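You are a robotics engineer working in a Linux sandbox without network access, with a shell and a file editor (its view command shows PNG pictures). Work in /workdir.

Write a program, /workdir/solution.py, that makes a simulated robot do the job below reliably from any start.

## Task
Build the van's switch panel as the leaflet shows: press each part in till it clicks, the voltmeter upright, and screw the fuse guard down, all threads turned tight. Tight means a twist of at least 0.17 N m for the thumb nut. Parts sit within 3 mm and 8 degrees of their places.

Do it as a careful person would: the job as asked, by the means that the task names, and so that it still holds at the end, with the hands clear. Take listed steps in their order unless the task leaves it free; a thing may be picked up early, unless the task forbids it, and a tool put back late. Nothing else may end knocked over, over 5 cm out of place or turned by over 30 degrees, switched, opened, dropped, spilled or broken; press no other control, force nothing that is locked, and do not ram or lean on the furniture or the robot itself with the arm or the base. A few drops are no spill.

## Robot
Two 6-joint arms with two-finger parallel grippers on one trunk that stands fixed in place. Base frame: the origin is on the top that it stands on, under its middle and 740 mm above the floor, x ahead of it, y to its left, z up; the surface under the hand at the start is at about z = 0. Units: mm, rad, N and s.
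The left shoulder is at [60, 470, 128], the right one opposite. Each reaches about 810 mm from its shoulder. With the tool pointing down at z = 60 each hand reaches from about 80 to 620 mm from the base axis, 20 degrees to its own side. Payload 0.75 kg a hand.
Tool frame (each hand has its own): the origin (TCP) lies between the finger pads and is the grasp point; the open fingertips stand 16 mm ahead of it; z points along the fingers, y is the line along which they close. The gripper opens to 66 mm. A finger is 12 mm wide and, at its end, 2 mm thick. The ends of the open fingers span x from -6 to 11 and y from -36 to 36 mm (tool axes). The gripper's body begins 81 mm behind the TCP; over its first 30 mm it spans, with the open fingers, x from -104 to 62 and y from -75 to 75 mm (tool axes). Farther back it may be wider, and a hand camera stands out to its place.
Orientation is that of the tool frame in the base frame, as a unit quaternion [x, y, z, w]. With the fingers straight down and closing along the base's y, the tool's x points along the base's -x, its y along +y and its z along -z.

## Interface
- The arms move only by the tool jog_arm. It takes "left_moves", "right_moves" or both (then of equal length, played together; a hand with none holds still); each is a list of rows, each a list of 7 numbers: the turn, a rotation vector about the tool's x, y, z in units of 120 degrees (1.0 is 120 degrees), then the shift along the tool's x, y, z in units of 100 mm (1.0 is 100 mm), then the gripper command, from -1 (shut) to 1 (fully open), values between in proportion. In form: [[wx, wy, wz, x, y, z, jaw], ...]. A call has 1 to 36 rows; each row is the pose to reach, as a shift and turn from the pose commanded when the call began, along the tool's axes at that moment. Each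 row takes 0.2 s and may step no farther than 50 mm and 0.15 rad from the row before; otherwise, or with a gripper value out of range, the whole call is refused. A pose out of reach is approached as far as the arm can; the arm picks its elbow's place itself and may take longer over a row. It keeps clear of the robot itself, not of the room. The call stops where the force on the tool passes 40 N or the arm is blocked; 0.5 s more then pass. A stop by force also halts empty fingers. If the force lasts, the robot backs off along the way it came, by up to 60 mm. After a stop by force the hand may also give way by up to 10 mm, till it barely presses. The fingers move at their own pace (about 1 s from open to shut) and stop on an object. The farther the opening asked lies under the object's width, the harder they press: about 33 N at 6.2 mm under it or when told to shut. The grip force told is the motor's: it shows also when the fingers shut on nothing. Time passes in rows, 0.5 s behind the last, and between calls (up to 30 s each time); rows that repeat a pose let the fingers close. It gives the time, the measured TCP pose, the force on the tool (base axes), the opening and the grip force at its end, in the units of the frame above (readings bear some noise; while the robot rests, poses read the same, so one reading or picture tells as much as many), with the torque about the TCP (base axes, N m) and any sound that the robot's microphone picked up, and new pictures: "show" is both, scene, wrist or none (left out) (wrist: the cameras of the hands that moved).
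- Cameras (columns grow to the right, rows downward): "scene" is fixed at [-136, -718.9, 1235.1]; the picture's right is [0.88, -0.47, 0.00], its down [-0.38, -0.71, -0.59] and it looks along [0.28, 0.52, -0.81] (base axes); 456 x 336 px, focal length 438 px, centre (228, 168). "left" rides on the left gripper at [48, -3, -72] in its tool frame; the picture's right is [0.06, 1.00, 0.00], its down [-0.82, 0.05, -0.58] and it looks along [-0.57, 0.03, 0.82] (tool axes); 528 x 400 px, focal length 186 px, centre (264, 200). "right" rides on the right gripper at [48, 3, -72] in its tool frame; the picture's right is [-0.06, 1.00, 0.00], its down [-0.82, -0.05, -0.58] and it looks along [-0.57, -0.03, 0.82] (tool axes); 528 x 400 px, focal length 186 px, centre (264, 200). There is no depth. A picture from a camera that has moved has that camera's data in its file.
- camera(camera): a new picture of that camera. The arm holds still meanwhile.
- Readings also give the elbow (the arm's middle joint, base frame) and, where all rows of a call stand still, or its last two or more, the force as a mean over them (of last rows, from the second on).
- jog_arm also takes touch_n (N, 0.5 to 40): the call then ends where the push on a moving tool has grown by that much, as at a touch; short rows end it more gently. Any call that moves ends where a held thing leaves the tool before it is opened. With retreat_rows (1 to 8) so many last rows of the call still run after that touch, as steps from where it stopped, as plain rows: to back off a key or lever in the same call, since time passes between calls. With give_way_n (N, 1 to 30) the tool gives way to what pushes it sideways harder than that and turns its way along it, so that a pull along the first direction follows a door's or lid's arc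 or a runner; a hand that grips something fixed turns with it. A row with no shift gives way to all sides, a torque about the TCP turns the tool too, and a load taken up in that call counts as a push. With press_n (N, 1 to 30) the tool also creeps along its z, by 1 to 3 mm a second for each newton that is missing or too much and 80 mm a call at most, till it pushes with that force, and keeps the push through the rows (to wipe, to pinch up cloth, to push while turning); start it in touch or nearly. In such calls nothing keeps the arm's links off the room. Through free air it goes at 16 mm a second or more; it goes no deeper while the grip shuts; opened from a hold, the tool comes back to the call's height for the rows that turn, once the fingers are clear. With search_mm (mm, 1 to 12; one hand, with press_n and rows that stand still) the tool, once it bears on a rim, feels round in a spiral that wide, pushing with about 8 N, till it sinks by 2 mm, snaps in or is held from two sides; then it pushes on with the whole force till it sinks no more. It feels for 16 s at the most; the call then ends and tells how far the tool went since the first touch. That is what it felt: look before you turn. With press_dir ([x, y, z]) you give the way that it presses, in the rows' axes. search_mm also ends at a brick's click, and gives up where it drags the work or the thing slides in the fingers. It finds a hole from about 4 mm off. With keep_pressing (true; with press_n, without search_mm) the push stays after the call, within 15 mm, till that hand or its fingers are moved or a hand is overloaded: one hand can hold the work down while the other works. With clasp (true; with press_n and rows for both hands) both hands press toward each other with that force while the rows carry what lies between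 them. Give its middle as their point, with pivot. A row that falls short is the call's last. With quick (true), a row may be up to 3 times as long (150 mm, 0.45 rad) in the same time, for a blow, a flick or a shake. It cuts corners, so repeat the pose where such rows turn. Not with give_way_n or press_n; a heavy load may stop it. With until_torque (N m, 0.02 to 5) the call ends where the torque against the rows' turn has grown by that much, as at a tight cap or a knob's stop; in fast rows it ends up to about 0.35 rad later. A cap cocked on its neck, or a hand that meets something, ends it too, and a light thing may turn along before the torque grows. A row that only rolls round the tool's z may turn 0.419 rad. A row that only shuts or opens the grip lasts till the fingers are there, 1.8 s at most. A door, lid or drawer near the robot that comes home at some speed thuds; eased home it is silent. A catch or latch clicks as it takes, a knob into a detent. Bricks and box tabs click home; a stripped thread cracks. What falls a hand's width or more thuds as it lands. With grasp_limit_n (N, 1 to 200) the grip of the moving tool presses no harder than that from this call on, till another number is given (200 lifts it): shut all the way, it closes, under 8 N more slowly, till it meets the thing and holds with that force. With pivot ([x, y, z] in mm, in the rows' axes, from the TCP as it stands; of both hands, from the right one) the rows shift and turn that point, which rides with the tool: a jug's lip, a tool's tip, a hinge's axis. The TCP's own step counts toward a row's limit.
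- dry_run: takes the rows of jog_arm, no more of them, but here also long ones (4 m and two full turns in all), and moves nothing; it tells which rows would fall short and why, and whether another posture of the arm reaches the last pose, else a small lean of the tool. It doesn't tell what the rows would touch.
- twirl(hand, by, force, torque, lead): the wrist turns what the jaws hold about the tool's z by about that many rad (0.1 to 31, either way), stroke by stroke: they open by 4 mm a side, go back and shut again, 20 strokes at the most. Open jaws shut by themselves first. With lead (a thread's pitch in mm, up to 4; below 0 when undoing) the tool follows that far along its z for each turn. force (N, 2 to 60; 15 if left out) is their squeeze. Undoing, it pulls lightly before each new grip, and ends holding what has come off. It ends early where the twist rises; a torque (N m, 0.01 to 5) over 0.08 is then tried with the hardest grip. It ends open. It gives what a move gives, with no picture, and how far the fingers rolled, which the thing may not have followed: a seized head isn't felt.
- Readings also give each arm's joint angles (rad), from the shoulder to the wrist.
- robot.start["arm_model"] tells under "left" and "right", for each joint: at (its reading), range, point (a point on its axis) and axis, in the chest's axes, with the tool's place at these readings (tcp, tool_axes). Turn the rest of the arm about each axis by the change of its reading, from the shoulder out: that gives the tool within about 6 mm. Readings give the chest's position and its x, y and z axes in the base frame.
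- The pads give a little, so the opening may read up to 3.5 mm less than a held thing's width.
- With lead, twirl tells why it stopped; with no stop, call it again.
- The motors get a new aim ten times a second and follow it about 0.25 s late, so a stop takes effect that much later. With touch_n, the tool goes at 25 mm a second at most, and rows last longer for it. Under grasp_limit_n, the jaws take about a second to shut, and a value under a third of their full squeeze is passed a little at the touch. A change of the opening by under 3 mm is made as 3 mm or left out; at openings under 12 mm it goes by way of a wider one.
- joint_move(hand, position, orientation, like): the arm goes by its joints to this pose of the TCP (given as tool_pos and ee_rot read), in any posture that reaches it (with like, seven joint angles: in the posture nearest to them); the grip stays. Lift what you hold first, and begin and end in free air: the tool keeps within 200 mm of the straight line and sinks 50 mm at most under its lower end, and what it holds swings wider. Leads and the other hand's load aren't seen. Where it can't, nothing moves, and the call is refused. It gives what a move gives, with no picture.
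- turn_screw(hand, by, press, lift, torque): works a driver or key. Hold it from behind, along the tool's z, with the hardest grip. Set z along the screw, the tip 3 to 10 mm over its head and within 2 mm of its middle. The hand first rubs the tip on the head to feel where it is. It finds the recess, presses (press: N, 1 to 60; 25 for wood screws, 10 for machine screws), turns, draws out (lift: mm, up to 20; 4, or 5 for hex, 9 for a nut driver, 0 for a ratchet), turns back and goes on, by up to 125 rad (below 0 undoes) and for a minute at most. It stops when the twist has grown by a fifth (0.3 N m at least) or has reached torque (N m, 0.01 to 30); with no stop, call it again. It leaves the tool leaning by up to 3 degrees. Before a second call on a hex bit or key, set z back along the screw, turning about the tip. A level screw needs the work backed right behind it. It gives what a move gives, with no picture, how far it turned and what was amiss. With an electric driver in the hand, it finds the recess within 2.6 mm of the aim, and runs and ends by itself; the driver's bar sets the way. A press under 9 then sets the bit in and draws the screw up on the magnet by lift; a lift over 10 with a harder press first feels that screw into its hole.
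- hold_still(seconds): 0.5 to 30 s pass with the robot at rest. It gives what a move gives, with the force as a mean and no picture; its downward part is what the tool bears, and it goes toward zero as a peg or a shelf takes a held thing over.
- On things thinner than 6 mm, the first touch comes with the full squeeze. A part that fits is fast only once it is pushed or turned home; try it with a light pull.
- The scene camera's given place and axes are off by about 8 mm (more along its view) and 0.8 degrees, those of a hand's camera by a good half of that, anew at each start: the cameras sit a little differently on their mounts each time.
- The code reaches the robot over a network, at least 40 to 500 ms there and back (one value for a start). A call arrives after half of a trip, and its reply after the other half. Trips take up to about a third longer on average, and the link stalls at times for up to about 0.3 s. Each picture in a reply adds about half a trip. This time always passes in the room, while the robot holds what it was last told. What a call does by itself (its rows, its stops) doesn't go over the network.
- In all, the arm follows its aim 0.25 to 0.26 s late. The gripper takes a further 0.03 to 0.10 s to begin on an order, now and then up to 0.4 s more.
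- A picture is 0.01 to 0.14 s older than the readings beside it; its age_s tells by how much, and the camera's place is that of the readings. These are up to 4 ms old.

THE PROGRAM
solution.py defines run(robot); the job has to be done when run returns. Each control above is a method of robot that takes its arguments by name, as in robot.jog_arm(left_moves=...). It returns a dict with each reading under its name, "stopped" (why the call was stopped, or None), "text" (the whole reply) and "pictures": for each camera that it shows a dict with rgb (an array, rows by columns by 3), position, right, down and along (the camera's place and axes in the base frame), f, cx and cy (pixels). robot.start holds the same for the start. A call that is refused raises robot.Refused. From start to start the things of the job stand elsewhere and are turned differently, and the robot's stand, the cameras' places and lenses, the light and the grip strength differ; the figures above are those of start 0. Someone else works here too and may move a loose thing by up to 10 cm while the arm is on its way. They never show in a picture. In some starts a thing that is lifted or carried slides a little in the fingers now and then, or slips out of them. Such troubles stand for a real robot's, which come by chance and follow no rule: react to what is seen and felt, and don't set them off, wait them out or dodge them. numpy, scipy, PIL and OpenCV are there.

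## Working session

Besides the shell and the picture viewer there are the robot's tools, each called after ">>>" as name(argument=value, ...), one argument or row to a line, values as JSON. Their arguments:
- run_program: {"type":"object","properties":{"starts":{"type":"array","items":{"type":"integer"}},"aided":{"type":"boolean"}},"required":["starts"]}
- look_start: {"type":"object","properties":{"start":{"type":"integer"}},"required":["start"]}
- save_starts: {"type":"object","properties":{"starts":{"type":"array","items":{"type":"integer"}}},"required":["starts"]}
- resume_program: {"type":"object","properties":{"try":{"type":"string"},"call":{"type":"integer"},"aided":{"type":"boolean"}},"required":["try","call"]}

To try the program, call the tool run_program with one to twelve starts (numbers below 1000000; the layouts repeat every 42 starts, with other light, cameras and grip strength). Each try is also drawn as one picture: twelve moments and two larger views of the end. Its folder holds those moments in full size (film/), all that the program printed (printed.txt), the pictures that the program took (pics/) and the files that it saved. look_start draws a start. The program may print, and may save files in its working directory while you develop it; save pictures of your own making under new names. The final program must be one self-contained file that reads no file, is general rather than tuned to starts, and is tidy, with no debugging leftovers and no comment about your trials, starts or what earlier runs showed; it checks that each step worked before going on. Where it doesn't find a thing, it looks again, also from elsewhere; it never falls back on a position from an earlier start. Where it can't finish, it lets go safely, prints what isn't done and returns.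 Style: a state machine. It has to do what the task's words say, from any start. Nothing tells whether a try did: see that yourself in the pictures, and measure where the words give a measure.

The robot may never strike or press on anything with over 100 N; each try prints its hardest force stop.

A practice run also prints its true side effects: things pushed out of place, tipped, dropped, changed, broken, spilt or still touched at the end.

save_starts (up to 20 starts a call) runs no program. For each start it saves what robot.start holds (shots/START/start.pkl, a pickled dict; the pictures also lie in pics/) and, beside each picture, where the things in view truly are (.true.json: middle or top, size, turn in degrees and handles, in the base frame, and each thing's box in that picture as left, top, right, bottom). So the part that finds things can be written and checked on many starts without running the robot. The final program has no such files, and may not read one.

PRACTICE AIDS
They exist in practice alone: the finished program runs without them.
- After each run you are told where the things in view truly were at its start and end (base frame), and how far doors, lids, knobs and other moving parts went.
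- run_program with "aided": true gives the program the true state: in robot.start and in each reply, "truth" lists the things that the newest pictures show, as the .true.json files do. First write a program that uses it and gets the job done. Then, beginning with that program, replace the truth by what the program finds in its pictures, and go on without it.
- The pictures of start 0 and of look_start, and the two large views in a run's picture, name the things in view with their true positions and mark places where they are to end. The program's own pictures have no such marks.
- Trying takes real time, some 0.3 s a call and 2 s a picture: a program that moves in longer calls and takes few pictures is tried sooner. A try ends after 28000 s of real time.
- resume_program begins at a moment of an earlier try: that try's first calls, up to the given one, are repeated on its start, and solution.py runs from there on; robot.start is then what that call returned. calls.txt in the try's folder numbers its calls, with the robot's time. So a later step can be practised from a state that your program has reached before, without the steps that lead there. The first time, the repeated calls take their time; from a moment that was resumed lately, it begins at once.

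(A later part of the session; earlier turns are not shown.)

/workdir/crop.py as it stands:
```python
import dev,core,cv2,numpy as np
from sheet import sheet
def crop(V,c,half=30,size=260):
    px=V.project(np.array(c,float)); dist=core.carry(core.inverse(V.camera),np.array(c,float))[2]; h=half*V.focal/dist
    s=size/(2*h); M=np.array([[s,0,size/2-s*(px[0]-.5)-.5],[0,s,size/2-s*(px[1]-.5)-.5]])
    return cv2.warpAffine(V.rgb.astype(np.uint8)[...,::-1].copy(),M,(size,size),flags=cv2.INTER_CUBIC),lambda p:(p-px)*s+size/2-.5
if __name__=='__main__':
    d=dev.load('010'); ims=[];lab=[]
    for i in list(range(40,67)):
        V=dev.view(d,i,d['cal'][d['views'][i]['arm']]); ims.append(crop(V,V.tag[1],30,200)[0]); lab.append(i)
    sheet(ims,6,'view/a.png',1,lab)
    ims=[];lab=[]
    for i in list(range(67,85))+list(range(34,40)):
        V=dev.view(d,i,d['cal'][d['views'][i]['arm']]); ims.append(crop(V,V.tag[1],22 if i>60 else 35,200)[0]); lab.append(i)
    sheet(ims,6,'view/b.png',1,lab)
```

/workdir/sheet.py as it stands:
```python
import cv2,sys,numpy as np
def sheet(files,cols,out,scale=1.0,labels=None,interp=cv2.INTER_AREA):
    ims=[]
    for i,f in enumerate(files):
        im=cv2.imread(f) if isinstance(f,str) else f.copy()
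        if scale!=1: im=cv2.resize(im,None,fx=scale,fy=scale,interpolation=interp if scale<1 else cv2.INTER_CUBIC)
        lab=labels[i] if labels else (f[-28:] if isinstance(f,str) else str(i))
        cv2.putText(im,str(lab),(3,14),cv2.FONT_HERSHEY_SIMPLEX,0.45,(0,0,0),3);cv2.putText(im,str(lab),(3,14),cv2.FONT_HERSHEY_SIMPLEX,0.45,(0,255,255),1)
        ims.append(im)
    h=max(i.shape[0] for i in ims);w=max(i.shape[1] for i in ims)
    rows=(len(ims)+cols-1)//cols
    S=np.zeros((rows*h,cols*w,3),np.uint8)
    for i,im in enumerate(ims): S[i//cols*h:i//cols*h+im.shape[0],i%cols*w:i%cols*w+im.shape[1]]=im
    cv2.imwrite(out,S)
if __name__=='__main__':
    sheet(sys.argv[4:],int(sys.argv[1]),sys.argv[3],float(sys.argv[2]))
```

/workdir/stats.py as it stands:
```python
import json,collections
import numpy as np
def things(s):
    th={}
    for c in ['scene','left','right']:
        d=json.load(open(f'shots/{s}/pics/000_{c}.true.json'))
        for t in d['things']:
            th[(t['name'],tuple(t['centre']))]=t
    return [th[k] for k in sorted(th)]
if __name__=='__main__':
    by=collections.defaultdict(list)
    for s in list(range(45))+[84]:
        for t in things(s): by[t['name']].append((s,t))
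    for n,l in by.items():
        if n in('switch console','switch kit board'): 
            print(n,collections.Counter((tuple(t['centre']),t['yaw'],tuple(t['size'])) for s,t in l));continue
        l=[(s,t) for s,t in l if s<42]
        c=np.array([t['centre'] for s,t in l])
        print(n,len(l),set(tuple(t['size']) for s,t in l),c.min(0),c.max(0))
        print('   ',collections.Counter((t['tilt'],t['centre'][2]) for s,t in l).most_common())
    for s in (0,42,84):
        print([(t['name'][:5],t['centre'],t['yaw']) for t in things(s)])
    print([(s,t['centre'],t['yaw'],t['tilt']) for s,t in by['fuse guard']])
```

```bash
cd /workdir && cat src/h_plan.py src/f_arm.py
```

```text
# ----------------------------------------------------------------------------------------------
# Choosing grasps
# ----------------------------------------------------------------------------------------------

APPROACH, LIFT, FINGER_ROOM = 32.0, 30.0, 10.0
REST_SPOTS = ([(-112, y) for y in range(-240, 241, 60)] + [(-195, y) for y in (-120, -40, 40, 120)]
              + [(x, y) for x in (-50, 40) for y in (-290, -225, 225, 290)])
REGRASP_EFFORT, STEEPEST_LEAN = 3.0, 57.0


@dataclass(eq=False)
class Grasp:
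    """The tool's pose in a part's frame, the part's width between the fingers, and their room around it.

    Only a square grasp, with the pads flat on the part, is fit to take it to its seat.
    """
    tool: np.ndarray
    width: float
    room: float = FINGER_ROOM
    square: bool = True

    @property
    def tilt(self):
        return lean(-self.tool[:3, 2])


def grasp_at(frame, depth, width, middle=PAD_MIDDLE):
    """The grasp along a frame's x, from its z, with its origin so deep behind the fingertips."""
    return Grasp(frame @ turn_deg(2, 90) @ DOWN @ shift(-middle, 0, depth - FINGERTIP), width)


def grasps_of(part):
    """Grasps across the guard, and along the x of other parts, so that these can be tipped upright."""
    if part.kind == "guard":
        return [grasp_at(shift(-32, 0, 0) @ turn_deg(2, -90) @ turn_deg(0, tilt), 5, GUARD[1])
                for tilt in (0, -12, 12, -24, 24)]
    grasps = []
    for tilt in np.arange(180, -180, -15 if part.round else -7.5):
        tilted = turn_deg(0, tilt)
        sine, cosine = tilted[2, 1:3]
        if part.kind == "rocker":
            grasps.append(grasp_at(shift(0, 0, 6.2) @ tilted, 7, 43.2))
        elif part.kind == "fuse":
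            aside = np.sign(sine) * (1.9 - 5 * abs(cosine)) * (abs(sine) > 0.3)
            grasps.append(grasp_at(shift(0, aside, 4.4 - 2.4 * cosine) @ tilted, 0, 18.9))
        elif part.kind == "module" and abs(tilt) < 120:
            grasps.append(grasp_at(shift(0, 0, 11.5) @ tilted, 6, 35.6))
        elif part.kind == "module":
            grasps.append(grasp_at(shift(0, 0, -9) @ tilted, 5, 27.7))
        elif part.kind == "knob":
            grasps.append(grasp_at(tilted, 4, 24))
        else:
            grasps.append(grasp_at(shift(0, 0, 1.5) @ tilted, 5, 25, PAD_MIDDLE if tilt else 0))
    return grasps


def makeshift_grasps(part):
    """For a part in a tight spot: the usual grasps with less room, and pinches from above any way round."""
    less = shift(0, 0, 0 if part.kind == "fuse" else -2.5)
    grasps = [Grasp(grasp.tool @ less, grasp.width, FINGER_ROOM / 2) for grasp in grasps_of(part)]
    ground = max(carry(part.place, part.hull)[:, 2].min(), floor_height(part.place[:3, 3]))
    depth = min(4, part.place[2, 3] - ground - 0.4)
    for yaw, aside, tilt in itertools.product(range(0, 360, 15), (0, -4, 4), (0, -20, 20, -38, 38)):
        frame = shift(*part.place[:3, 3]) @ turn_deg(2, yaw) @ shift(0, aside, 0)
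        across = carry(inverse(frame) @ part.place, part.hull)[:, 0]
        frame = frame @ shift((across.min() + across.max()) / 2, 0, abs(tilt) / 12) @ turn_deg(0, tilt)
        if np.ptp(across) < FULL_OPENING - FINGER_ROOM:
            grasps.append(Grasp(grasp_at(inverse(part.place) @ frame, depth, 0).tool, np.ptp(across), 6, False))
    return grasps


def alike_turns(part, place):
    """The turns about its own axis, in degrees, that leave a part's shape as it is."""
    if not part.round:
        return 0, 180
    return np.degrees(np.arctan2(-place[2, 0], place[2, 1])) + np.arange(0, 360, 15)


def standing(part, turned, height):
    """A turned pose of a part, with its lowest point at some height."""
    return shift(0, 0, height - carry(turned, part.hull)[:, 2].min()) @ turned


def effort(arm, scene, tool, opening, gap, margin=4.0):
    """How awkward it is to have the open hand at a pose and to come and go; infinite if it cannot be."""
    if lean(-tool[:3, 2]) > STEEPEST_LEAN:
        return np.inf
    postures = []
    for place in (tool, tool @ shift(0, 0, -APPROACH), shift(0, 0, LIFT) @ tool):
        postures.append(arm.posture(place, opening))
        if postures[-1] is None or abs(postures[-1] - postures[0]).max() > 0.6:
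            return np.inf
    fingers = scene.slack(moved(tool, finger_pair(opening)), 6)
    if fingers < gap or scene.slack(moved(tool, BODY_BALLS), 5) < margin or arm.slack(scene, postures[1], opening, 5, False) < margin:
        return np.inf
    q = postures[0]
    return ((lean(-tool[:3, 2]) / 45) ** 2 + max(0, 0.5 - arm.linkage.room(q)) * 3 + max(0, 0.7 - q[4]) * 2
            + max(0, -0.3 - q[2]) + max(0, gap + 2 - fingers) / 3)


def easiest(ways):
    """Of tuples that begin with an effort, the one with the least; None if none can be done."""
    return min((way for way in ways if np.isfinite(way[0])), key=lambda way: way[0], default=None)


class Planner:
    """Finds the ways to take one part to its seat: at once, or by putting it down in a better pose."""

    def __init__(self, arms, bench, part, held=False):
        self.arms, self.part = arms, part
        self.scene = bench.scene(part)
        self.grasps = grasps_of(part)
        self.gap = -0.2 if part.kind == "fuse" else 0.8
        self.held = held
        self.steepest = {"nut": 4, "module": 22, "knob": 22}.get(part.kind, 62) + 3 * held
        self.seat_way, self.rest_way, self.outlook = map(cache, (self.seat_way, self.rest_way, self.outlook))

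    def effort(self, arm, grasp, place):
        """The grasp that the hand has in fact is allowed closer to things than the planned ones."""
        gap, margin = (self.gap - 1.5, 0.5) if self.held and grasp not in self.grasps else (self.gap, 4.0)
        return effort(arm, self.scene, place @ grasp.tool, grasp.width + grasp.room, gap, margin)

    def seat_way(self, arm, grasp, dial):
        """(effort, pose) of the best way round in which to hold the part to its seat, or None."""
        part = self.part
        if not grasp.square or grasp.tilt > self.steepest:
            return None
        turns = alike_turns(part, part.seat) if dial is None else (-dial,)
        return easiest((1.5 * self.effort(arm, grasp, shift(0, 0, part.leeway) @ seat), seat)
                       for seat in (part.seat @ turn_deg(2, angle) for angle in turns))

    def outlook(self, spot, yaw, tilt):
        """The effort that remains once the part rests in a pose; infinite if there is no room for it."""
        place = settled(self.part, shift(*spot, 30) @ turn_deg(2, yaw) @ turn_deg(0, tilt))
        room = 8 if self.part.kind == "guard" else 0
        balls = moved(shift(0, 0, 3 + room) @ place, self.part.balls + (0, 0, 0, room))
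        if self.scene.slack(balls, 3) < 2.9 or np.ptp(floor_height(balls[:, :3] + (0, 0, 100))) > 0:
            return np.inf
        picks = self.picks(self.grasps, place, None)
        way = self.direct(picks) or easiest((8 + cost + grasp.tilt / 10 + abs(spot[1]) / 100,)
                                            for cost, _, grasp, _, _ in picks)
        return REGRASP_EFFORT + way[0] if way else np.inf

    def rests(self, arm, grasp, tilt):
        """The ways to let go of the part so that it comes to rest with some tilt: (effort, pose)."""
        part = self.part
        releases = [(0, 0), (0, 4)] if part.kind == "guard" else [(0, 0), (6, 0), (-6, 0), (12, 0), (-12, 0), (0, 4)]
        tipped = [(abs(askew) / 12 + drop / 2, standing(part, turn_deg(0, tilt + askew), drop)) for askew, drop in releases]
        for spot, yaw in itertools.product(REST_SPOTS, range(0, 360, 30)):
            stand = shift(*spot, floor_height(np.r_[spot, 100])) @ turn_deg(2, yaw)
            for cost, place in tipped:
                cost += self.effort(arm, grasp, stand @ place)
                if np.isfinite(cost):
                    alike_yaw = 0 if part.round and tilt == 0 else (yaw + 180 * (tilt < 0)) % (360 if tilt else 180)
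                    yield cost + self.outlook(spot, alike_yaw, abs(tilt)), stand @ place
                    break

    def rest_way(self, arm, grasp):
        """(effort, pose) of the best place in which to let go of the part for another grasp, or None."""
        upright = None if self.part.kind == "fuse" else easiest(self.rests(arm, grasp, 0))
        if upright or self.part.kind == "guard":
            return upright
        return easiest(way for tilt in (90, -90) for way in self.rests(arm, grasp, tilt))

    def makeshift_rest(self, arm, grasp):
        """(effort, pose) of a place in which to set the part down however it hangs in the fingers, or None."""
        ways = []
        for spot, yaw, tilt in itertools.product(REST_SPOTS, range(0, 360, 45), (0, -25, 25)):
            hanging = turn_deg(2, yaw) @ turn_deg(1, tilt) @ DOWN @ inverse(grasp.tool)
            hanging[:3, 3] = (*spot, 0)
            place = standing(self.part, hanging, floor_height(np.r_[spot, 100]) + 3)
            if self.scene.slack(moved(shift(0, 0, 12) @ place, self.part.balls), 15) > 14:
                ways.append((self.effort(arm, grasp, place) + 20, place))
        return easiest(ways)

    def picks(self, grasps, place, dial):
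        """Each way to pick the part up from a pose: (effort, arm, grasp, alike pose, dial)."""
        picks = []
        for grasp in grasps:
            for angle in alike_turns(self.part, place) if grasp.square else (0,):
                alike = place @ turn_deg(2, angle)
                tool = alike @ grasp.tool
                if lean(-tool[:3, 2]) <= STEEPEST_LEAN and abs(tool[2, 1]) < (0.3 if self.part.round else 0.8):
                    picks += [(self.effort(arm, grasp, alike) + 3 * abs(tool[2, 1]), arm, grasp, alike,
                               None if dial is None else dial - angle) for arm in self.arms]
        return [pick for pick in picks if np.isfinite(pick[0])]

    def direct(self, picks):
        """The best of some picks after which the part can go straight to its seat, or None."""
        return easiest((cost + way[0], arm, grasp, alike, dial) for cost, arm, grasp, alike, dial in picks
                       if (way := self.seat_way(arm, grasp, dial)))

    @staticmethod
    def varied(picks):
        """The easiest picks that differ in the arm, the tilt or the side that the camera is on."""
        kinds = {}
        for pick in sorted(picks, key=lambda pick: pick[0]):
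            _, arm, grasp, _, _ = pick
            kinds.setdefault((arm, round(grasp.tilt / 15 + 0.1), grasp.tool[2, 0] > 0), pick)
        return kinds.values()

    def fresh(self, picks):
        """Picks made dearer for each like one that was tried on the part, and dropped after three."""
        for cost, arm, grasp, alike, dial in picks:
            steps = [difference(tool, alike @ grasp.tool) for tool in self.part.picks]
            tries = sum(length(step[:3]) < 0.3 and length(step[3:]) < 20 for step in steps)
            if tries < 3:
                yield cost + 1.5 * tries ** 2, arm, grasp, alike, dial

    def pick(self):
        """The pick to begin with, or None. As a last resort the fingers may brush what lies around."""
        part = self.part
        for grasps, overlap in ((self.grasps, 0), (makeshift_grasps(part), 0), (makeshift_grasps(part), 1.2)):
            self.gap -= overlap
            picks = list(self.fresh(self.picks(grasps, part.place, part.dial)))
            best = self.direct(picks)
            bound = REGRASP_EFFORT + (3 if part.kind == "fuse" else 0.5)
            for cost, arm, grasp, alike, dial in self.varied(picks):
                if best is None or cost + bound < best[0]:
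                    way = self.rest_way(arm, grasp) or not grasp.square and self.makeshift_rest(arm, grasp)
                    best = easiest(filter(None, [best, way and (cost + way[0], arm, grasp, alike, dial)]))
            if best:
                return best
        return None


# ----------------------------------------------------------------------------------------------
# One arm: calibration and motion
# ----------------------------------------------------------------------------------------------

ROW_TURN, ROW_SHIFT, ROWS_PER_CALL = np.radians(120), 100.0, 36
FRICTION_LAG = np.radians([0.27, 0.11, 0.47, 0.15, 0.10, 0.34])
LOAD_LAG = np.radians([0.0, 0.07, 0.0, 0.0, 0.0, 0.0])
SAG = np.radians([0.0, 0.143, 0.14, 0.8, 0.6, 0.0])
STIFFNESS = np.array([150, 210, 215, 45, 58, 15])
CONSOLE_AHEAD, CROSSING_HEIGHT, PARK = 340.0, 52.0, (-110, 400, 230)
STROKE = 5.5
ERROR_SPREAD = np.r_[np.radians([8, 0.7, 0.7, 3, 2]), np.radians([0.6, 0.6, 4]), 5, 5, 5, 200, 200, 5]
SIGHT_NOISE = np.diag(np.r_[np.radians([0.07] * 3), 0.2, 0.2, 0.2] ** 2)


def read_pose(reply, name):
    return pose(Rotation.from_quat(reply[name + "_ee_rot"]).as_matrix(), reply[name + "_tool_pos"])


class Arm:
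    """Turns poses in the bench frame into the robot's rows, and its readings back into poses."""

    def __init__(self, robot, name, sounds):
        self.robot, self.name, self.sounds = robot, name, sounds
        self.side = 1 if name == "left" else -1
        self.linkage = Linkage(name, robot.start)
        picture = robot.start["pictures"][name]
        camera = pose(np.array([picture["right"], picture["down"], picture["along"]]).T, picture["position"])
        self.given_mount = nudge(difference(read_pose(robot.start, name), camera))
        self.offsets = np.zeros(6)
        self.mount_error = np.zeros(6)
        self.base = np.array([-CONSOLE_AHEAD, 0, 0])
        self.sightings = []
        self.jaw = 1.0
        self.trim = np.zeros(6)
        self.load = np.zeros((0, 4))
        self.take_readings(robot.start)
        self.aim = self.joints - self.sag(self.joints)

    # -- what the arm knows of itself

    def take_readings(self, reply):
        self.reply = reply
        self.joints = self.linkage.sharpened(np.delete(reply[self.name + "_joint angles"], 2), read_pose(reply, self.name))
        self.opening = reply[self.name + "_opening"]
        self.force, self.moment = np.array(reply[self.name + "_ft_force"]), np.array(reply[self.name + "_moment"])
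        self.listen(reply)

    def tool_at(self, q):
        return shift(*self.base) @ self.linkage.tool(q + self.offsets)

    @property
    def tool(self):
        return self.tool_at(self.joints)

    @property
    def tips(self):
        return carry(self.tool, (PAD_MIDDLE, 0, FINGERTIP))

    @property
    def twist(self):
        """The torque that resists a roll of the hand."""
        return float(-self.moment @ self.tool[:3, 2])

    def mount(self):
        return self.given_mount @ nudge(self.mount_error)

    def posture(self, tool, opening=FULL_OPENING):
        """The joint angles for a tool pose, with the wrist bent the usual way; None if out of range."""
        for q in self.linkage.solutions(shift(*-self.base) @ tool)[:1]:
            q = wrap(q - self.offsets)
            if self.linkage.room(q) > 0.06 and q[4] > 0.25 and not self.linkage.too_near_foot(q, opening):
< truncated lines 299-303 >
...WN)

    def posture_near(self, tool, q):
        found = self.linkage.nearest(shift(*-self.base) @ tool, q + self.offsets)
        return None if found is None else found - self.offsets

    def calibrate(self):
        """Fits the joints' offsets, the camera's mount and the arm's place to all sightings."""
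        start = np.r_[self.offsets[:5], self.mount_error, self.base]
        expected = np.r_[np.zeros(11), self.base[:2], 0]
        weights = [np.linalg.inv(np.linalg.cholesky(spread + SIGHT_NOISE)) for _, _, spread in self.sightings]

        def misfit(values):
            self.offsets = np.r_[values[:5], self.offsets[5]]
            self.mount_error, self.base = values[5:11], values[11:]
            mount = self.mount()
            errors = [weight @ difference(camera, self.tool_at(q) @ mount)
                      for (q, camera, _), weight in zip(self.sightings, weights)]
            return np.r_[np.ravel(errors), (values - expected) / ERROR_SPREAD]

        best = least_squares(misfit, start, x_scale=ERROR_SPREAD, loss="soft_l1", f_scale=2.0)
        return float(np.sqrt(np.mean(misfit(best.x) ** 2)))

    def sight(self, view, reach):
        found = sight_marks(view, FACE_MARKS, view.camera, view.free, reach)
        if found is not None:
            self.sightings.append((view.joints, *found))
        return found is not None

    def find_finger_roll(self, views):
        """Sets the last joint's offset so that the fingertips in the pictures lie along the tool's y."""
        blend = copy.copy(views[0])
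        blend.rgb = np.mean([view.rgb for view in views], axis=0)
        found = sight_marks(blend, finger_marks(blend.opening), self.mount(), np.ones_like(blend.free), 10)
        if found is None:
            raise Setback(f"the {self.name} camera does not show the fingers where they belong")
        tips = np.array([(PAD_MIDDLE, side * blend.opening / 2, FINGERTIP) for side in (-1, 1)])
        eye, rays = self.mount()[:3, 3], carry(inverse(found[0]), tips) @ self.mount()[:3, :3].T
        tips = eye + rays * (FINGERTIP - eye[2]) / rays[:, 2:]
        roll = heading(tips[1] - tips[0]) - np.pi / 2
        self.offsets[5] += self.linkage.sense * roll
        self.mount_error = difference(self.given_mount, turn(2, -roll) @ self.mount())

    def pause(self, seconds):
        self.take_readings(self.robot.hold_still(seconds=seconds))

    def listen(self, reply):
        self.sounds += str(reply.get("heard", "")).split()

    def look(self):
        reply = self.robot.camera(camera=self.name)
        self.listen(reply)
        return View(reply["pictures"][self.name], self)

    # -- rows

    def sag(self, q):
        return SAG * self.linkage.weight_torques(q)

    def lag(self, q):
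        return FRICTION_LAG + LOAD_LAG * abs(self.linkage.weight_torques(q))

    def aims(self, path):
        """Aims that lead a path by what friction and weight will hold the joints back."""
        q, aims = self.joints, []
        lead = np.clip(self.aim - self.trim + self.sag(q) - q, -self.lag(q), self.lag(q))
        for target in path:
            lag = self.lag(target)
            lead = np.clip(lead + 40 * (target - q), -lag, lag)
            aims.append(target + lead - self.sag(target) + self.trim)
            q = target
        return aims

    def send(self, aims, look=False, row_turn=0.135, **options):
        """Plays aims as rows, one to a row or more where a row would be too long; gives a picture if asked."""
        queue = []
        for last, aim in itertools.pairwise([self.aim, *aims]):
            step = difference(self.linkage.tool(last), self.linkage.tool(aim))
            count = int(max(length(step[:3]) / row_turn, length(step[3:]) / 45)) + 1
            queue += [last + (aim - last) * (i + 1) / count for i in range(count)]
        while queue:
            now, queue = queue[:ROWS_PER_CALL], queue[ROWS_PER_CALL:]
            start = self.linkage.tool(self.aim)
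            steps = [difference(start, self.linkage.tool(aim)) for aim in now]
            rows = [np.r_[step[:3] / ROW_TURN, step[3:] / ROW_SHIFT, self.jaw].round(9).tolist() for step in steps]
            show = "wrist" if look and not queue else "none"
            self.take_readings(self.robot.jog_arm(**{self.name + "_moves": rows}, show=show, **options))
            self.aim = now[-1]
            #dev dev.short(self)
            if self.reply["stopped"]:
                self.infer_aim()
                if "until_torque" in options:
                    return None
                raise Setback(f"the {self.name} arm was stopped: {self.reply['stopped']}")
            if "out of reach" in self.reply["text"] and abs(self.joints - self.aim).max() > 0.05:
                self.reset_aim()
                raise Setback(f"the {self.name} arm fell short of its aim")
        return View(self.reply["pictures"][self.name], self) if look else None

    def follow(self, path, look=False):
        """Goes through joint postures and comes to rest in the last."""
        aims = self.aims(path)
        return self.send(aims + aims[-1:] * (2 if look else 1), look)

    def swing(self, start, end):
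        """The postures on the way by the joints."""
        count = int(np.abs(end - start).max() / 0.1) + 2
        return [start + (end - start) * t for t in (1 - np.cos(np.linspace(0, np.pi, count + 3)[1:])) / 2]

    def line(self, q, end, step=12.0):
        """The postures on the straight way from a posture to a tool pose; None if there is none."""
        start = self.tool_at(q)
        way = difference(start, end)
        count = int(max(length(way[3:]) / step, length(way[:3]) / 0.1)) + 1
        path = []
        for i in range(count):
            following = self.posture_near(start @ nudge(way * (i + 1) / count), q)
            if following is None or self.linkage.room(following) < 0.03 or np.abs(following - q).max() > 0.35:
                return None
            q = following
            path.append(q)
        return path

    def slack(self, scene, q, opening=None, enough=20.0, laden=True):
        """The least gap between the scene and the forearm, the hand and what it holds."""
        frames = [shift(*self.base) @ frame for frame in self.linkage.frames(q + self.offsets)]
        fingers = finger_pair(self.opening if opening is None else opening)
        forearm = np.array([(x, 0, 0, 50) for x in range(0, 300, 50)])
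        groups = (moved(frames[-1], np.vstack([fingers, self.load]) if laden else fingers),
                  moved(frames[-1], BODY_BALLS), moved(frames[2], forearm))
        return min(scene.slack(group, enough) for group in groups)

    def lowest(self, q):
        """The height of the lowest point of the fingers and of what they hold."""
        return moved(self.tool_at(q), np.vstack([finger_pair(self.opening), self.load]))[:, 2].min()

    def raised(self, q, height):
        """A posture with the hand higher up: straight above, or else by the shoulder alone."""
        above = self.posture_near(shift(0, 0, height) @ self.tool_at(q), q)
        if above is not None and self.linkage.room(above) > 0.03 and above[4] > 0.2:
            return above
        return q - (0, height / 500, 0, 0, 0, 0)

    def travel(self, scene, goal, look=False):
        """Goes to a posture by the joints, with the hand raised and led round as far as the way needs it."""
        ends = [(self.tool_at(q)[:2, 3], self.slack(scene, q) - 2) for q in (self.joints, goal)]

        def room(q):
            """The room that a posture has, and the room that is wanted: less near an end that is cramped."""
            here = self.tool_at(q)[:2, 3]
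            return self.slack(scene, q), min(14, *(slack + 0.2 * max(length(here - spot) - 25, 0) for spot, slack in ends))

        ways = []
        far = length((self.tool_at(goal) - self.tool)[:3, 3]) > 40
        for detour, height in itertools.product(([], [self.parked()]), (0, 40, 80, 130, 200)):
            first, last = (self.raised(q, max(height, far * (CROSSING_HEIGHT - self.lowest(q)))) for q in (self.joints, goal))
            stops = [self.joints, first, *detour, last, goal]
            path = [q for start, end in itertools.pairwise(stops) if np.abs(end - start).max() > 0.01
                    for q in self.swing(start, end)] + [goal]
            slacks, wanted = np.transpose([room(start + (end - start) * t)
                                           for start, end in itertools.pairwise([self.joints] + path) for t in (0.5, 1)])
            if (slacks >= np.minimum(wanted, 3)).all():
                ways.append(((slacks - wanted).min(), path))
            if (slacks >= wanted).all():
                break
        if not ways:
            raise Setback(f"the {self.name} arm finds no free way")
        _, path = max(ways, key=lambda way: way[0])
        self.trim = np.zeros(6)
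        return self.follow(path, look)

    def glide(self, end, step=12.0):
        path = self.line(self.joints, end, step)
        if path is None:
            raise Setback(f"the {self.name} arm cannot go straight there")
        self.follow(path)

    def withdraw(self, way):
        """Moves the hand off by a shift in the bench frame, or else upwards, and sets its aim right."""
        path = self.line(self.joints, shift(*way) @ self.tool, 6)
        self.follow(path or self.swing(self.joints, self.raised(self.joints, length(way))))
        self.reset_aim()

    def miss(self, tool):
        """How far the fingertips, and what they hold, are from where a tool pose would have them."""
        points = np.vstack([[(PAD_MIDDLE, y, z) for y in (-15, 15) for z in (5, 30)], self.load[:, :3]])
        return float(np.linalg.norm(carry(tool, points) - carry(self.tool, points), axis=1).max())

    def settle(self, tool, within=0.7, tries=4):
        """Corrects the aim, in free air, until the tool has come to a pose that it was sent to."""
        target = self.posture_near(tool, self.joints)
        for _ in range(tries):
            if self.miss(tool) < within:
                break
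            self.trim = np.clip(self.trim + 0.8 * (target - self.joints), -0.03, 0.03)
            self.follow([target])

    def relax(self):
        """Aims at where the tool is, so that it neither creeps nor strains against anything."""
        self.trim = np.zeros(6)
        self.send([self.joints - self.sag(self.joints)])

    def open_to(self, opening):
        """Sets the opening for the rows to come."""
        self.jaw = float(np.clip(2 * opening / FULL_OPENING - 1, -1, 1))

    def set_jaw(self, opening):
        self.open_to(opening)
        self.send([self.aim] * 2)

    def grip(self):
        """Shuts the fingers gently, and then with their whole force."""
        self.open_to(0)
        for limit in (7, 200):
            self.send([self.aim] * 2, grasp_limit_n=limit)

    def reset_aim(self, q=None):
        """Sets the aim in free air, to a posture or to stay put, by the one call that takes an absolute pose."""
        q = self.joints - self.sag(self.joints) if q is None else q
        tool = self.linkage.tool(q)
        self.take_readings(self.robot.joint_move(
            hand=self.name, position=tool[:3, 3].tolist(), like=np.insert(q, 2, 0).tolist(),
            orientation=Rotation.from_matrix(tool[:3, :3]).as_quat().tolist()))
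        self.aim, self.trim = q, np.zeros(6)

    # -- in touch with things

    def give(self, q, point, force):
        """How far beyond a posture the soft joints must aim for a point of the hand to push with a force."""
        points, axes, _ = self.linkage.axes(q + self.offsets)
        return np.cross(axes, point - self.base - points) @ force / 1000 / STIFFNESS

    def lower(self, tool, heights, lag=1.8):
        """Lowers the tool through some heights over a pose until it lags, as it bears; gives the height reached."""
        for wanted in heights:
            self.glide(shift(0, 0, wanted) @ tool, 2.5)
            height = (self.tool - tool)[2, 3]
            #dev log('lower', round(wanted, 1), (self.tool - tool)[:3, 3], self.force)
            if height > wanted + lag:
                break
        return height

    def comes_free(self):
        """Pulls lightly upwards; tells whether the hand, with what it holds, follows."""
        start = self.tool
        self.glide(shift(0, 0, 3.5) @ start, 2)
        #dev log('pull', (self.tool - start)[:3, 3], self.force)
        return (self.tool - start)[2, 3] > 2.1

    def push(self, tools, point, down, left=0):
        """Goes through tool poses, one to a row, while a point of the hand pushes down and left with some forces."""
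        path = [self.joints]
        for tool in tools:
            path.append(self.posture_near(tool, path[-1]))
            if path[-1] is None:
                raise Setback(f"the {self.name} arm cannot push there")
        forces = np.transpose(np.broadcast_arrays(np.zeros(len(tools)), left, np.negative(down)))
        self.send([aim + self.give(q, point, force) for aim, q, force in zip(self.aims(path[1:]), path[1:], forces)])

    def roll(self, angle, step=0.4, **options):
        """Rolls the hand about the tool's z by the last joint alone."""
        count = int(abs(angle) / step) + 1
        aims = [self.aim + np.eye(6)[5] * self.linkage.sense * angle * (i + 1) / count for i in range(count)]
        self.send(aims, row_turn=0.41, **options)

    def spare_roll(self, tool):
        """By how much the hand can roll back from a pose, to have a whole stroke ahead of it."""
        return self.linkage.sense * wrap(self.posture_near(tool, self.joints)[5]) + STROKE / 2

    def wrench(self, wanted):
        """Rolls on in small steps until a twist resists the hand; gives the most that did over two steps."""
        twists, most = [0.0], 0.0
        while len(twists) < 13 and most < wanted:
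            self.roll(0.05)
            twists.append(self.twist)
            most = max(most, np.mean(twists[-2:]))
        #dev log('wrench', np.round(twists[1:], 2), self.force, self.opening)
        return most

    def infer_aim(self):
        """Takes the aim from the readings, after a call that has stopped or has moved it by itself."""
        self.aim = self.joints
        if "commanded pose is now the measured one" not in self.reply["text"]:
            #dev log('AIM UNKNOWN', self.reply['stopped'])
            self.aim = self.joints - self.sag(self.joints) - self.give(self.joints, self.tool[:3, 3], self.force)

    def feel_in(self, radius, force):
        """Presses straight down and feels round until what the hand holds has found its way in."""
        lower = self.posture_near(shift(0, 0, -1) @ self.tool, self.joints)
        down = unit(difference(self.linkage.tool(self.joints), self.linkage.tool(lower))[3:])
        rows = {self.name + "_moves": [[0] * 6 + [self.jaw]] * 2}
        self.take_readings(self.robot.jog_arm(**rows, press_n=force, press_dir=down.tolist(), search_mm=radius))
        self.infer_aim()
```

```bash
cd /workdir && cat t60.py t95.py dev.py; ls runs | tail -30
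```

```text
"""survey test on runs: t60.py run_start ..."""
import os; os.environ['OMP_NUM_THREADS']='1'
from core import *
import dev,time,sys,glob,pickle
from stats import things
def cy_of(s,d):
    for T in [things(s%42)]+[v['truth'] or [] for v in d['views']]:
        c=[t['centre'][1] for t in T if t['name'] in('switch console','switch kit board')]
        if c: return c[0]
def setup(r):
    d=pickle.load(open(f'runs/{r}/dev.pkl','rb')); d['dir']=f'runs/{r}'; s=int(r.split('start')[1]); O=np.array([340,cy_of(s,d),0])
    vs=[v for v in d['views'] if v['tag']==' survey']; B=Bench(np.mean([[v for v in vs if v['arm']==a][0]['cal'][2] for a in('left','right')],axis=0))
    T={}
    for v in vs[::-1]:
        for t in v['truth']:
            if t['name'] in dev.NAMES.values() and not any(k[0]==t['name'] and length(np.subtract(k[1],t['centre']))<8 for k in T): T[(t['name'],tuple(t['centre']))]=t
    return d,O,B,vs,T
def test(r):
    d,O,B,vs,T=setup(r); t0=time.time()
    looks=B.looks([dev.view(d,v['id']) for v in vs])
    log=[]; c0=B.candidates
    def cand(p,l): f=c0(p,l); log.extend(f); return f
    B.candidates=cand; B.discover(looks,GOOD_FIT)
    s=f'{r} {time.time()-t0:.0f}s '; used=set(); low=[]
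    for p in B.parts:
        nm=dev.NAMES.get(p.kind,dev.NAMES.get(p.name)); ks=[k for k in T if k[0]==nm]
        if p.place is None: s+=f'\n   LOST {p.name} '+str([((k[1]-O).tolist(),T[k]['tilt'],round(max([f[0] for f in log if f[1] is p and length(f[2][:3,3]-k[1]+O)<15],default=-9),2)) for k in ks if not any(o.place is not None and length(o.place[:3,3]-k[1]+O)<12 for o in B.parts)]); continue
        k=min(ks,key=lambda k:length(k[1]-O-p.place[:3,3]),default=None)
        e=p.place[:3,3]-(k[1]-O) if k else np.ones(3)*999; q=[f[0] for f in log if f[2] is p.place] or [fit_guard(p,p.place,looks)[1]]; riv=[f[0] for f in log if f[1] is p and not any(length(f[2][:3,3]-kk[1]+O)<25 for kk in T)]
        if length(e)>7 or abs(lean(p.place[:3,2])-T[k]['tilt'])>14 or k in used: s+=f"\n   OFF {p.name} at {p.place[:3,3].round()} by {e.round()} {lean(p.place[:3,2]):.0f} {T[k]['tilt'] if k else None} q{q[0]:.2f}"
        elif q[0]<0.42 or max(riv,default=0)>q[0]-0.15: low.append(f"{p.name} {q[0]:.2f}"+(f"({max(riv):.2f})" if riv else ''))
        used.add(k)
        if p.kind=='guard': L=nearest_looks(looks,p.place[:3,3],3); top=carry(p.place,[(x,y,9) for x in range(-80,81,8) for y in(-6,6)]); low.append('tint %.2f'%np.mean([l.evidence([PAINT_NAMES.index('clear')],l.view.project(top)).mean() for l in L]))
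    return s.replace('s ','s '+', '.join(low),1)
if __name__=='__main__':
    from multiprocessing import Pool
    R=[os.path.basename(os.path.dirname(x)) for a in sys.argv[1:] for x in sorted(glob.glob(f'runs/{a}/dev.pkl'))]
    with Pool(2) as P:
        for s in P.imap(test,R): print(s,flush=True)
from t60 import *
from sheet import sheet
from crop import crop
ims=[];lab=[]
for r,c in (('045_start159',(121,-232,26)),('045_start164',(-28,-460,16))):
    d,O,B,vs,T=setup(r); c=np.array(c,float)
    looks=B.looks([dev.view(d,v['id']) for v in vs]); V=B.parts[4]
    near=nearest_looks(looks,c); p,q=fit_near(V,c+2,near); print(r,'direct',round(q,2),p[:3,3].round(),lean(p[:3,2]),[l.view.id for l in near])
    for L in near: ims.append(dev.draw(V,p,L,200)); lab.append(L.view.id)
    log=[]; c0=B.candidates
    def cand(p,l): f=c0(p,l); print([(x[1].name[:4],round(x[0],2),x[2][:2,3].round().astype(int).tolist()) for x in f if x[1].name=='voltmeter']) if any(x[1].name=='voltmeter' for x in f) else 0; return f
    B.candidates=cand; B.discover(looks,GOOD_FIT)
    layers=[cv2.GaussianBlur(paint_maps(['black','white'], looks, h, False).max(0).clip(0), (0, 0), 16.7/2/MAP_PITCH) for h in(16.7,33.4)]; M=np.max(layers,axis=0)
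    print([(MAP[k][:2].astype(int).tolist(),round(M[k],2)) for k in peaks(M,.12,4)][:16])
    ims.append(cv2.cvtColor(cv2.resize((M*255).clip(0,255).astype(np.uint8)[::-1,::-1],None,fx=1.3,fy=1.3),cv2.COLOR_GRAY2BGR)); lab.append('map')
sheet(ims,5,'view/a.png',1,lab)
"""development hooks: logging of views, truth"""
import pickle,numpy as np,cv2,os,time,glob
np.set_printoptions(linewidth=200,suppress=True,precision=2)
VIEWS=[]; STATE={'truth':{},'tag':'','n':0}
class Rec:
    def __init__(s,r): s.r=r; s.start=r.start; s.Refused=r.Refused; s.note(r.start); STATE['start']={k:v for k,v in r.start.items()}; os.makedirs('v',exist_ok=True)
    def note(s,rep):
        if rep.get('truth'): STATE['truth']=rep['truth']
    def __getattr__(s,n):
        f=getattr(s.r,n)
        def g(**k):
            rep=f(**k); s.note(rep); STATE['n']+=1; STATE['t']=rep.get('t',STATE.get('t')); return rep
        return g
def hook(G):
    V=G['View']; init=V.__init__
    def new(self,picture,arm):
        init(self,picture,arm); self.id=len(VIEWS)
        cv2.imwrite(f'v/{self.id:03d}.png',np.asarray(picture['rgb'])[...,::-1],[cv2.IMWRITE_PNG_COMPRESSION,1])
        VIEWS.append(dict(id=self.id,arm=arm.name,joints=self.joints,opening=self.opening,f=self.focal,tool=self.tool,camera=self.camera,tag=STATE['tag'],truth=STATE['truth'],call=STATE['n'],cal=(arm.offsets.copy(),arm.mount_error.copy(),arm.base.copy(),arm.given_mount)))
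    V.__init__=new
def tag(t): STATE['tag']=t
def save(**k): pickle.dump(dict(views=VIEWS,**k),open('dev.pkl','wb'))
def load(run):
    run=sorted(glob.glob(f"/workdir/runs/{run}*"))[0]; d=pickle.load(open(run+'/dev.pkl','rb')); d['dir']=run; return d
def arm_of(name,cal):
    import core
    class R: start=pickle.load(open('/workdir/shots/0/start.pkl','rb'))
    a=core.Arm(R,name,[]); a.offsets,a.mount_error,a.base,a.given_mount=cal; return a
def view(d,i,cal=None):
    import core
    v=d['views'][i]; a=arm_of(v['arm'],cal or v['cal']); a.joints=v['joints']; a.opening=v['opening']
    V=core.View(dict(rgb=cv2.imread(f"{d['dir']}/v/{i:03d}.png")[...,::-1],f=v['f'],cx=264.,cy=200.),a); V.id=i; V.truth=v['truth']; V.tag=v['tag']; return V
def log(*a): print(*a,file=open('log.txt','a'))

def mark(name,arms,bench,**extra):
    st=dict(arms={a.name:{k:v for k,v in vars(a).items() if k not in('robot','linkage','reply','sightings')} for a in arms},parts=[{k:v for k,v in vars(p).items() if k in('place','done','dial','seat')} for p in bench.parts],foot=bench.foot,start=STATE['start'],extra=extra,truth=STATE['truth'])
    pickle.dump(st,open(f'mark_{name}.pkl','wb')); log('MARK',name,'call',STATE['n'])
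def restore(G,robot,path):
    st=pickle.load(open(glob.glob('/workdir/runs/'+path)[0],'rb')); STATE['start']=st['start']; STATE['truth']=st['truth']
    class R: start=st['start']
    arms=[]
    for n,v in st['arms'].items():
        a=G['Arm'](R,n); vars(a).update(v); a.robot=robot; a.take_readings(robot.start); arms.append(a)
    b=G['Bench'](st['foot']); b.foot=st['foot']
    for p,v in zip(b.parts,st['parts']): vars(p).update(v)
    return arms,b,st['extra']

# ---- job-level hooks
import io,sys
G={}
_hook=hook
def hook(g): G.update(g); G['_g']=g; _hook(g)
class _P(pickle.Pickler):
    def persistent_id(s,o):
        if isinstance(o,Rec): return 'robot'
        if isinstance(o,type) and G['_g'].get(o.__name__) is o and o.__module__ not in('collections','builtins') and not o.__module__.startswith('scipy'): return 'class '+o.__name__
    def reducer_override(s,o):
        c=type(o)
        if G['_g'].get(c.__name__) is c and c.__module__!='collections' and not c.__module__.startswith('scipy'):
            v=dict(vars(o))
            if c.__name__=='Arm': v.pop('reply',None); v['sightings']=[]
            if c.__name__=='Part': v={k:x for k,x in v.items() if k not in('hull','undersides','balls')}
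            return _new,(c,),v
        return NotImplemented
def _new(c): return object.__new__(c)
def state(job,st):
    n=st.__name__; STATE['tag']=(job.part.name if job.part else '')+' '+n
    log(f"== {n} [{job.part.name if job.part else ''}] call {STATE['n']} t {STATE.get('t')} cpu {time.process_time():.0f} view {len(VIEWS)}")
    os.makedirs('m',exist_ok=True)
    if not os.path.exists(f"m/{STATE['n']}.pkl"):
        with open(f"m/{STATE['n']}.pkl",'wb') as f: _P(f).dump(dict(job=job,state=n,truth=STATE['truth']))
    if STATE.get('stop') and STATE['stop'](job,n): raise SystemExit
def unpickle(path,robot,g):
    class U(pickle.Unpickler):
        def persistent_load(s,p): return robot if p=='robot' else g.get(p[6:],g['Job'])
    return U(open(glob.glob(path)[0],'rb')).load()
def resume(robot,run,call):
    g=G['_g']; d=unpickle(f'/workdir/runs/{run}*/m/{call}.pkl',robot,g); job=d['job']; STATE['n']=call; STATE['truth']=d['truth']
    for a in job.arms: a.take_readings(robot.start)
    fresh=g['Bench'](np.mean([a.base for a in job.arms],axis=0)); job.bench.fixed=fresh.fixed
    for p,f in zip(job.bench.parts,fresh.parts):
        for k,v in vars(f).items():
            if k not in('place','dial','done','decoys') or k not in vars(p): setattr(p,k,v)
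    return job,getattr(job,d['state'])
NAMES={'rocker':'rocker module','fuse':'blade fuse','nut':'thumb nut','knob':'dimmer knob','guard':'fuse guard','voltmeter':'voltmeter','charger':'charging module','outlet':'outlet module'}
def truth(part,place):
    T=STATE['truth']
    if not T: return ''
    for t in T:
        if t['name'] in('switch console','switch kit board'): STATE['O']=np.array([340,t['centre'][1],0])
    if 'O' not in STATE: return ''
    T=[t for t in T if t['name']==NAMES.get(part.kind,NAMES.get(part.name))]
    if not T: return ''
    t=min(T,key=lambda t:np.linalg.norm(t['centre']-STATE['O']-place[:3,3])); return f"truth {t['centre']-STATE['O']} yaw {t['yaw']} tilt {t['tilt']}"
def draw(part,P,look,size=150):
    from crop import crop
    import copy
    g=G['_g'] if G else vars(__import__('core')); carry=g['carry']
    V=copy.copy(look.view); V.rgb=look.rgb.clip(0,255); im,f=crop(V,P[:3,3],1.3*np.linalg.norm(part.half[1:] if part.round else part.half),size*(2 if part.kind=='guard' else 1)); im=(255*(im/255.)**.7).astype(np.uint8)
    eye=(g['inverse'](P)@V.camera)[:3,3]; pts=np.vstack([s.edges(eye,1.5 if part.kind!='guard' else 3)[0] for s in part.solids]); pts=pts[(1-g['first_hit'](part.solids,eye,pts-eye)[1])*np.linalg.norm(eye)<.5]
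    for p in f(V.project(carry(P,pts))): cv2.circle(im,tuple(np.round(p*16).astype(int).clip(-1e6,1e6).astype(int)),7,(0,255,0) if 'red' in part.name or 'orange' in part.name else (0,0,255),-1,cv2.LINE_AA,4)
    return im
def fit(kind,part,place,looks,quality,*more):
    looks=looks if isinstance(looks,list) else [looks]; os.makedirs('f',exist_ok=True)
    for L in looks:
        try: cv2.imwrite(f'f/{L.view.id:03d}_{kind}_{quality:.2f}.png',draw(part,place,L))
        except Exception as e: pass
    log(kind,f'v{looks[0].view.id if looks else None} q {quality:.2f}',place[:3,3].round(1),*more,truth(part,place))
def parts(bench): log('lost:',[p.name for p in bench.lost()])
def reply(arm,*more):
    r=arm.reply; log('reply',r['stopped'],{k:v for k,v in r.items() if not k.startswith(('left_','right_','chest','stopped')) and k not in('text','t','truth','pictures')},arm.force,arm.opening,*more)
def short(arm):
    for k,v in arm.reply.items():
        if 'out of reach' in k: log('SHORT',k[:20],v,arm.joints-arm.aim)
041_start99
042_start108
042_start109
042_start114
042_start115
042_start116
042_start118
042_start120
042_start121
042_start123
042_start125
043_start108
043_start109
043_start115
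043_start118
043_start120
043_start123
043_start46
043_start93
044_start108
045_start126
045_start129
045_start134
045_start136
045_start143
045_start145
045_start152
045_start159
045_start164
045_start166
```

```bash
cd /workdir && sed -n 95,200p src/a_base.py; grep -n "def parked" -A4 src/f_arm.py; time python3 t95.py
```

```text
def heading(vector):
    return np.arctan2(vector[1], vector[0])


def lean(vector):
    """The angle in degrees between a unit vector and straight up."""
    return np.degrees(np.arccos(np.clip(vector[2], -1, 1)))


DOWN = turn_deg(1, 180)


# ----------------------------------------------------------------------------------------------
# Arm kinematics
# ----------------------------------------------------------------------------------------------

UPPER_ARM, ELBOW_SET, FOREARM, HAND_LENGTH = 300.0, 60.0, 300.0, 199.7
FLANGE = turn_deg(1, 90)
FULL_OPENING, FINGERTIP, PAD_MIDDLE = 66.0, 16.0, 3.0
FINGER_BOX = np.array([(x, y, -47) for x in (-32, 0, 32) for y in (0, 17, 35)] + [(-3, 3, 16), (9, 3, 16)])


class Linkage:
    """One arm's six joints, as its motors read them, in the robot's base frame."""

    def __init__(self, name, start):
        model = start["arm_model"][name]
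        self.shoulder = np.add(start["chest position"], model["point"][1])
        self.sense = np.sign(model["axis"][0][2])
        self.low, self.high = np.delete(model["range"], 2, axis=0).T

    def frames(self, q):
        waist = shift(*self.shoulder) @ turn(2, self.sense * q[0])
        upper = waist @ turn(1, q[1])
        elbow = upper @ shift(ELBOW_SET, 0, UPPER_ARM) @ turn(1, q[2] - np.pi / 2)
        wrist = elbow @ shift(FOREARM, 0, 0) @ turn(0, self.sense * q[3])
        hand = wrist @ turn(1, q[4])
        tool = hand @ turn(0, self.sense * q[5]) @ shift(HAND_LENGTH, 0, 0) @ FLANGE
        return waist, upper, elbow, wrist, hand, tool

    def tool(self, q):
        return self.frames(q)[-1]

    def axes(self, q):
        """A point on each joint's axis, the axis itself, and the tool's pose."""
        frames = self.frames(q)
        columns = ((2, self.sense), (1, 1), (1, 1), (0, self.sense), (1, 1), (2, self.sense))
        axes = np.array([frame[:3, i] * sign for frame, (i, sign) in zip(frames, columns)])
        return np.array([frame[:3, 3] for frame in frames]), axes, frames[-1]

    def sharpened(self, q, tool):
        """Joint readings made finer by the reading of the tool's pose."""
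        points, axes, own = self.axes(q)
        slopes = np.vstack([axes.T / 7e-4, np.cross(axes, own[:3, 3] - points).T / 0.06, np.eye(6) / 5e-4])
        errors = np.r_[spin_vector(tool @ inverse(own)) / 7e-4, (tool - own)[:3, 3] / 0.06, np.zeros(6)]
        return q + np.linalg.lstsq(slopes, errors, rcond=None)[0]

    def weight_torques(self, q):
        points, axes, tool = self.axes(q)
        weights = (((points[1] + points[2]) / 2, 8.0, 1), ((points[2] + points[3]) / 2, 9.0, 2),
                   (carry(tool, (0, 0, -110)), 9.0, 5))
        torques = np.zeros(6)
        for centre, weight, last_joint in weights:
            arms = centre - points
            about = (axes[:, 1] * arms[:, 0] - axes[:, 0] * arms[:, 1]) * weight / 1000
            torques[:last_joint + 1] += about[:last_joint + 1]
        return torques

    def solutions(self, tool):
        """The elbow-up joint angles that give a tool pose, whatever the joints' ranges."""
        wrist = carry(tool, (0, 0, -HAND_LENGTH)) - self.shoulder
        out, span, upper = np.hypot(*wrist[:2]), length(wrist), np.hypot(UPPER_ARM, ELBOW_SET)
        if not 60 < span < upper + FOREARM - 0.2:
            return []
        waist = heading(wrist)
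        rise = np.arctan2(wrist[2], out) + np.arccos(
            (upper ** 2 + span ** 2 - FOREARM ** 2) / (2 * upper * span))
        shoulder = np.pi / 2 - rise - np.arctan2(ELBOW_SET, UPPER_ARM)
        pitch = -np.arctan2(wrist[2] - upper * np.sin(rise), out - upper * np.cos(rise))
        m = (turn(2, waist) @ turn(1, pitch))[:3, :3].T @ tool[:3, :3] @ FLANGE[:3, :3].T
        return [np.array([self.sense * waist, shoulder, pitch - shoulder + np.pi / 2,
                          self.sense * np.arctan2(s * m[1, 0], -s * m[2, 0]),
                          s * np.arccos(np.clip(m[0, 0], -1, 1)),
                          self.sense * np.arctan2(s * m[0, 1], s * m[0, 2])]) for s in (1, -1)]

    def nearest(self, tool, q):
        found = [q + wrap(option - q) for option in self.solutions(tool)]
        return min(found, key=lambda option: np.abs(option - q).sum()) if found else None

    def room(self, q):
        """How far the joint nearest to its stop is from it."""
        return float(np.minimum(q - self.low, self.high - q).min())

    def too_near_foot(self, q, opening):
        """Whether the robot would hold the fingers back from the eight-sided foot of their own arm."""
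        if q[2] < 2.2:
            return False
        finger = FINGER_BOX + (0, opening / 2, 0)
        x, y, z = (carry(self.tool(q), np.vstack([finger, finger * (1, -1, 1)])) - self.shoulder).T
        return bool(((np.hypot(x, y) < 104 + 8 * abs(np.sin(2 * np.arctan2(y, x)))) & (z < 10)).any())


76:    def parked(self):
77-        return self.posture(shift(*np.multiply(PARK, (1, self.side, 1))) @ DOWN)
78-
79-    def posture_near(self, tool, q):
80-        found = self.linkage.nearest(shift(*-self.base) @ tool, q + self.offsets)
045_start159 direct 0.34 [ 121. -232.   26.] 3.4419635865821565 [25, 26, 27, 28]
[('volt', np.float64(0.49), [-134, 5]), ('volt', np.float64(0.36), [28, 377]), ('volt', np.float64(0.35), [-57, 217]), ('volt', np.float64(0.33), [-83, 286]), ('volt', np.float64(0.21), [-92, 405]), ('volt', np.float64(-0.11), [-120, -130])]
[('volt', np.float64(0.34), [121, -232]), ('volt', np.float64(0.33), [-232, -367]), ('volt', np.float64(0.27), [-196, 514]), ('volt', np.float64(0.35), [-194, 455])]
[([-134, 2], np.float64(0.81)), ([26, 374], np.float64(0.76)), ([-58, 214], np.float64(0.7)), ([-82, 290], np.float64(0.66)), ([-86, 402], np.float64(0.65)), ([-122, -130], np.float64(0.52)), ([118, -230], np.float64(0.47)), ([-230, -358], np.float64(0.45)), ([-186, 502], np.float64(0.28)), ([-186, 454], np.float64(0.26)), ([6, -274], np.float64(0.26)), ([54, -370], np.float64(0.25)), ([-186, -482], np.float64(0.25)), ([-234, 394], np.float64(0.22)), ([-186, -454], np.float64(0.21)), ([-186, -402], np.float64(0.19))]
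045_start164 direct 0.25 [ -30. -455.   22.] 124.42219434648855 [27, 24, 22, 25]
[('volt', np.float64(0.28), [68, 348]), ('volt', np.float64(0.41), [-22, -320]), ('volt', np.float64(0.3), [-158, 287]), ('volt', np.float64(0.3), [-92, 410]), ('volt', np.float64(0.41), [-30, -461]), ('volt', np.float64(0.13), [-162, -196])]
[([66, 346], np.float64(0.76)), ([-22, -318], np.float64(0.74)), ([-154, 286], np.float64(0.72)), ([-86, 406], np.float64(0.7)), ([-30, -454], np.float64(0.64)), ([-162, -190], np.float64(0.61)), ([110, 274], np.float64(0.58)), ([-130, -414], np.float64(0.28)), ([-238, -354], np.float64(0.27)), ([-234, 394], np.float64(0.21)), ([58, -346], np.float64(0.17)), ([-182, 498], np.float64(0.16)), ([-186, 450], np.float64(0.16))]
real	1m12.766s
user	1m12.257s
sys	0m0.373s
```

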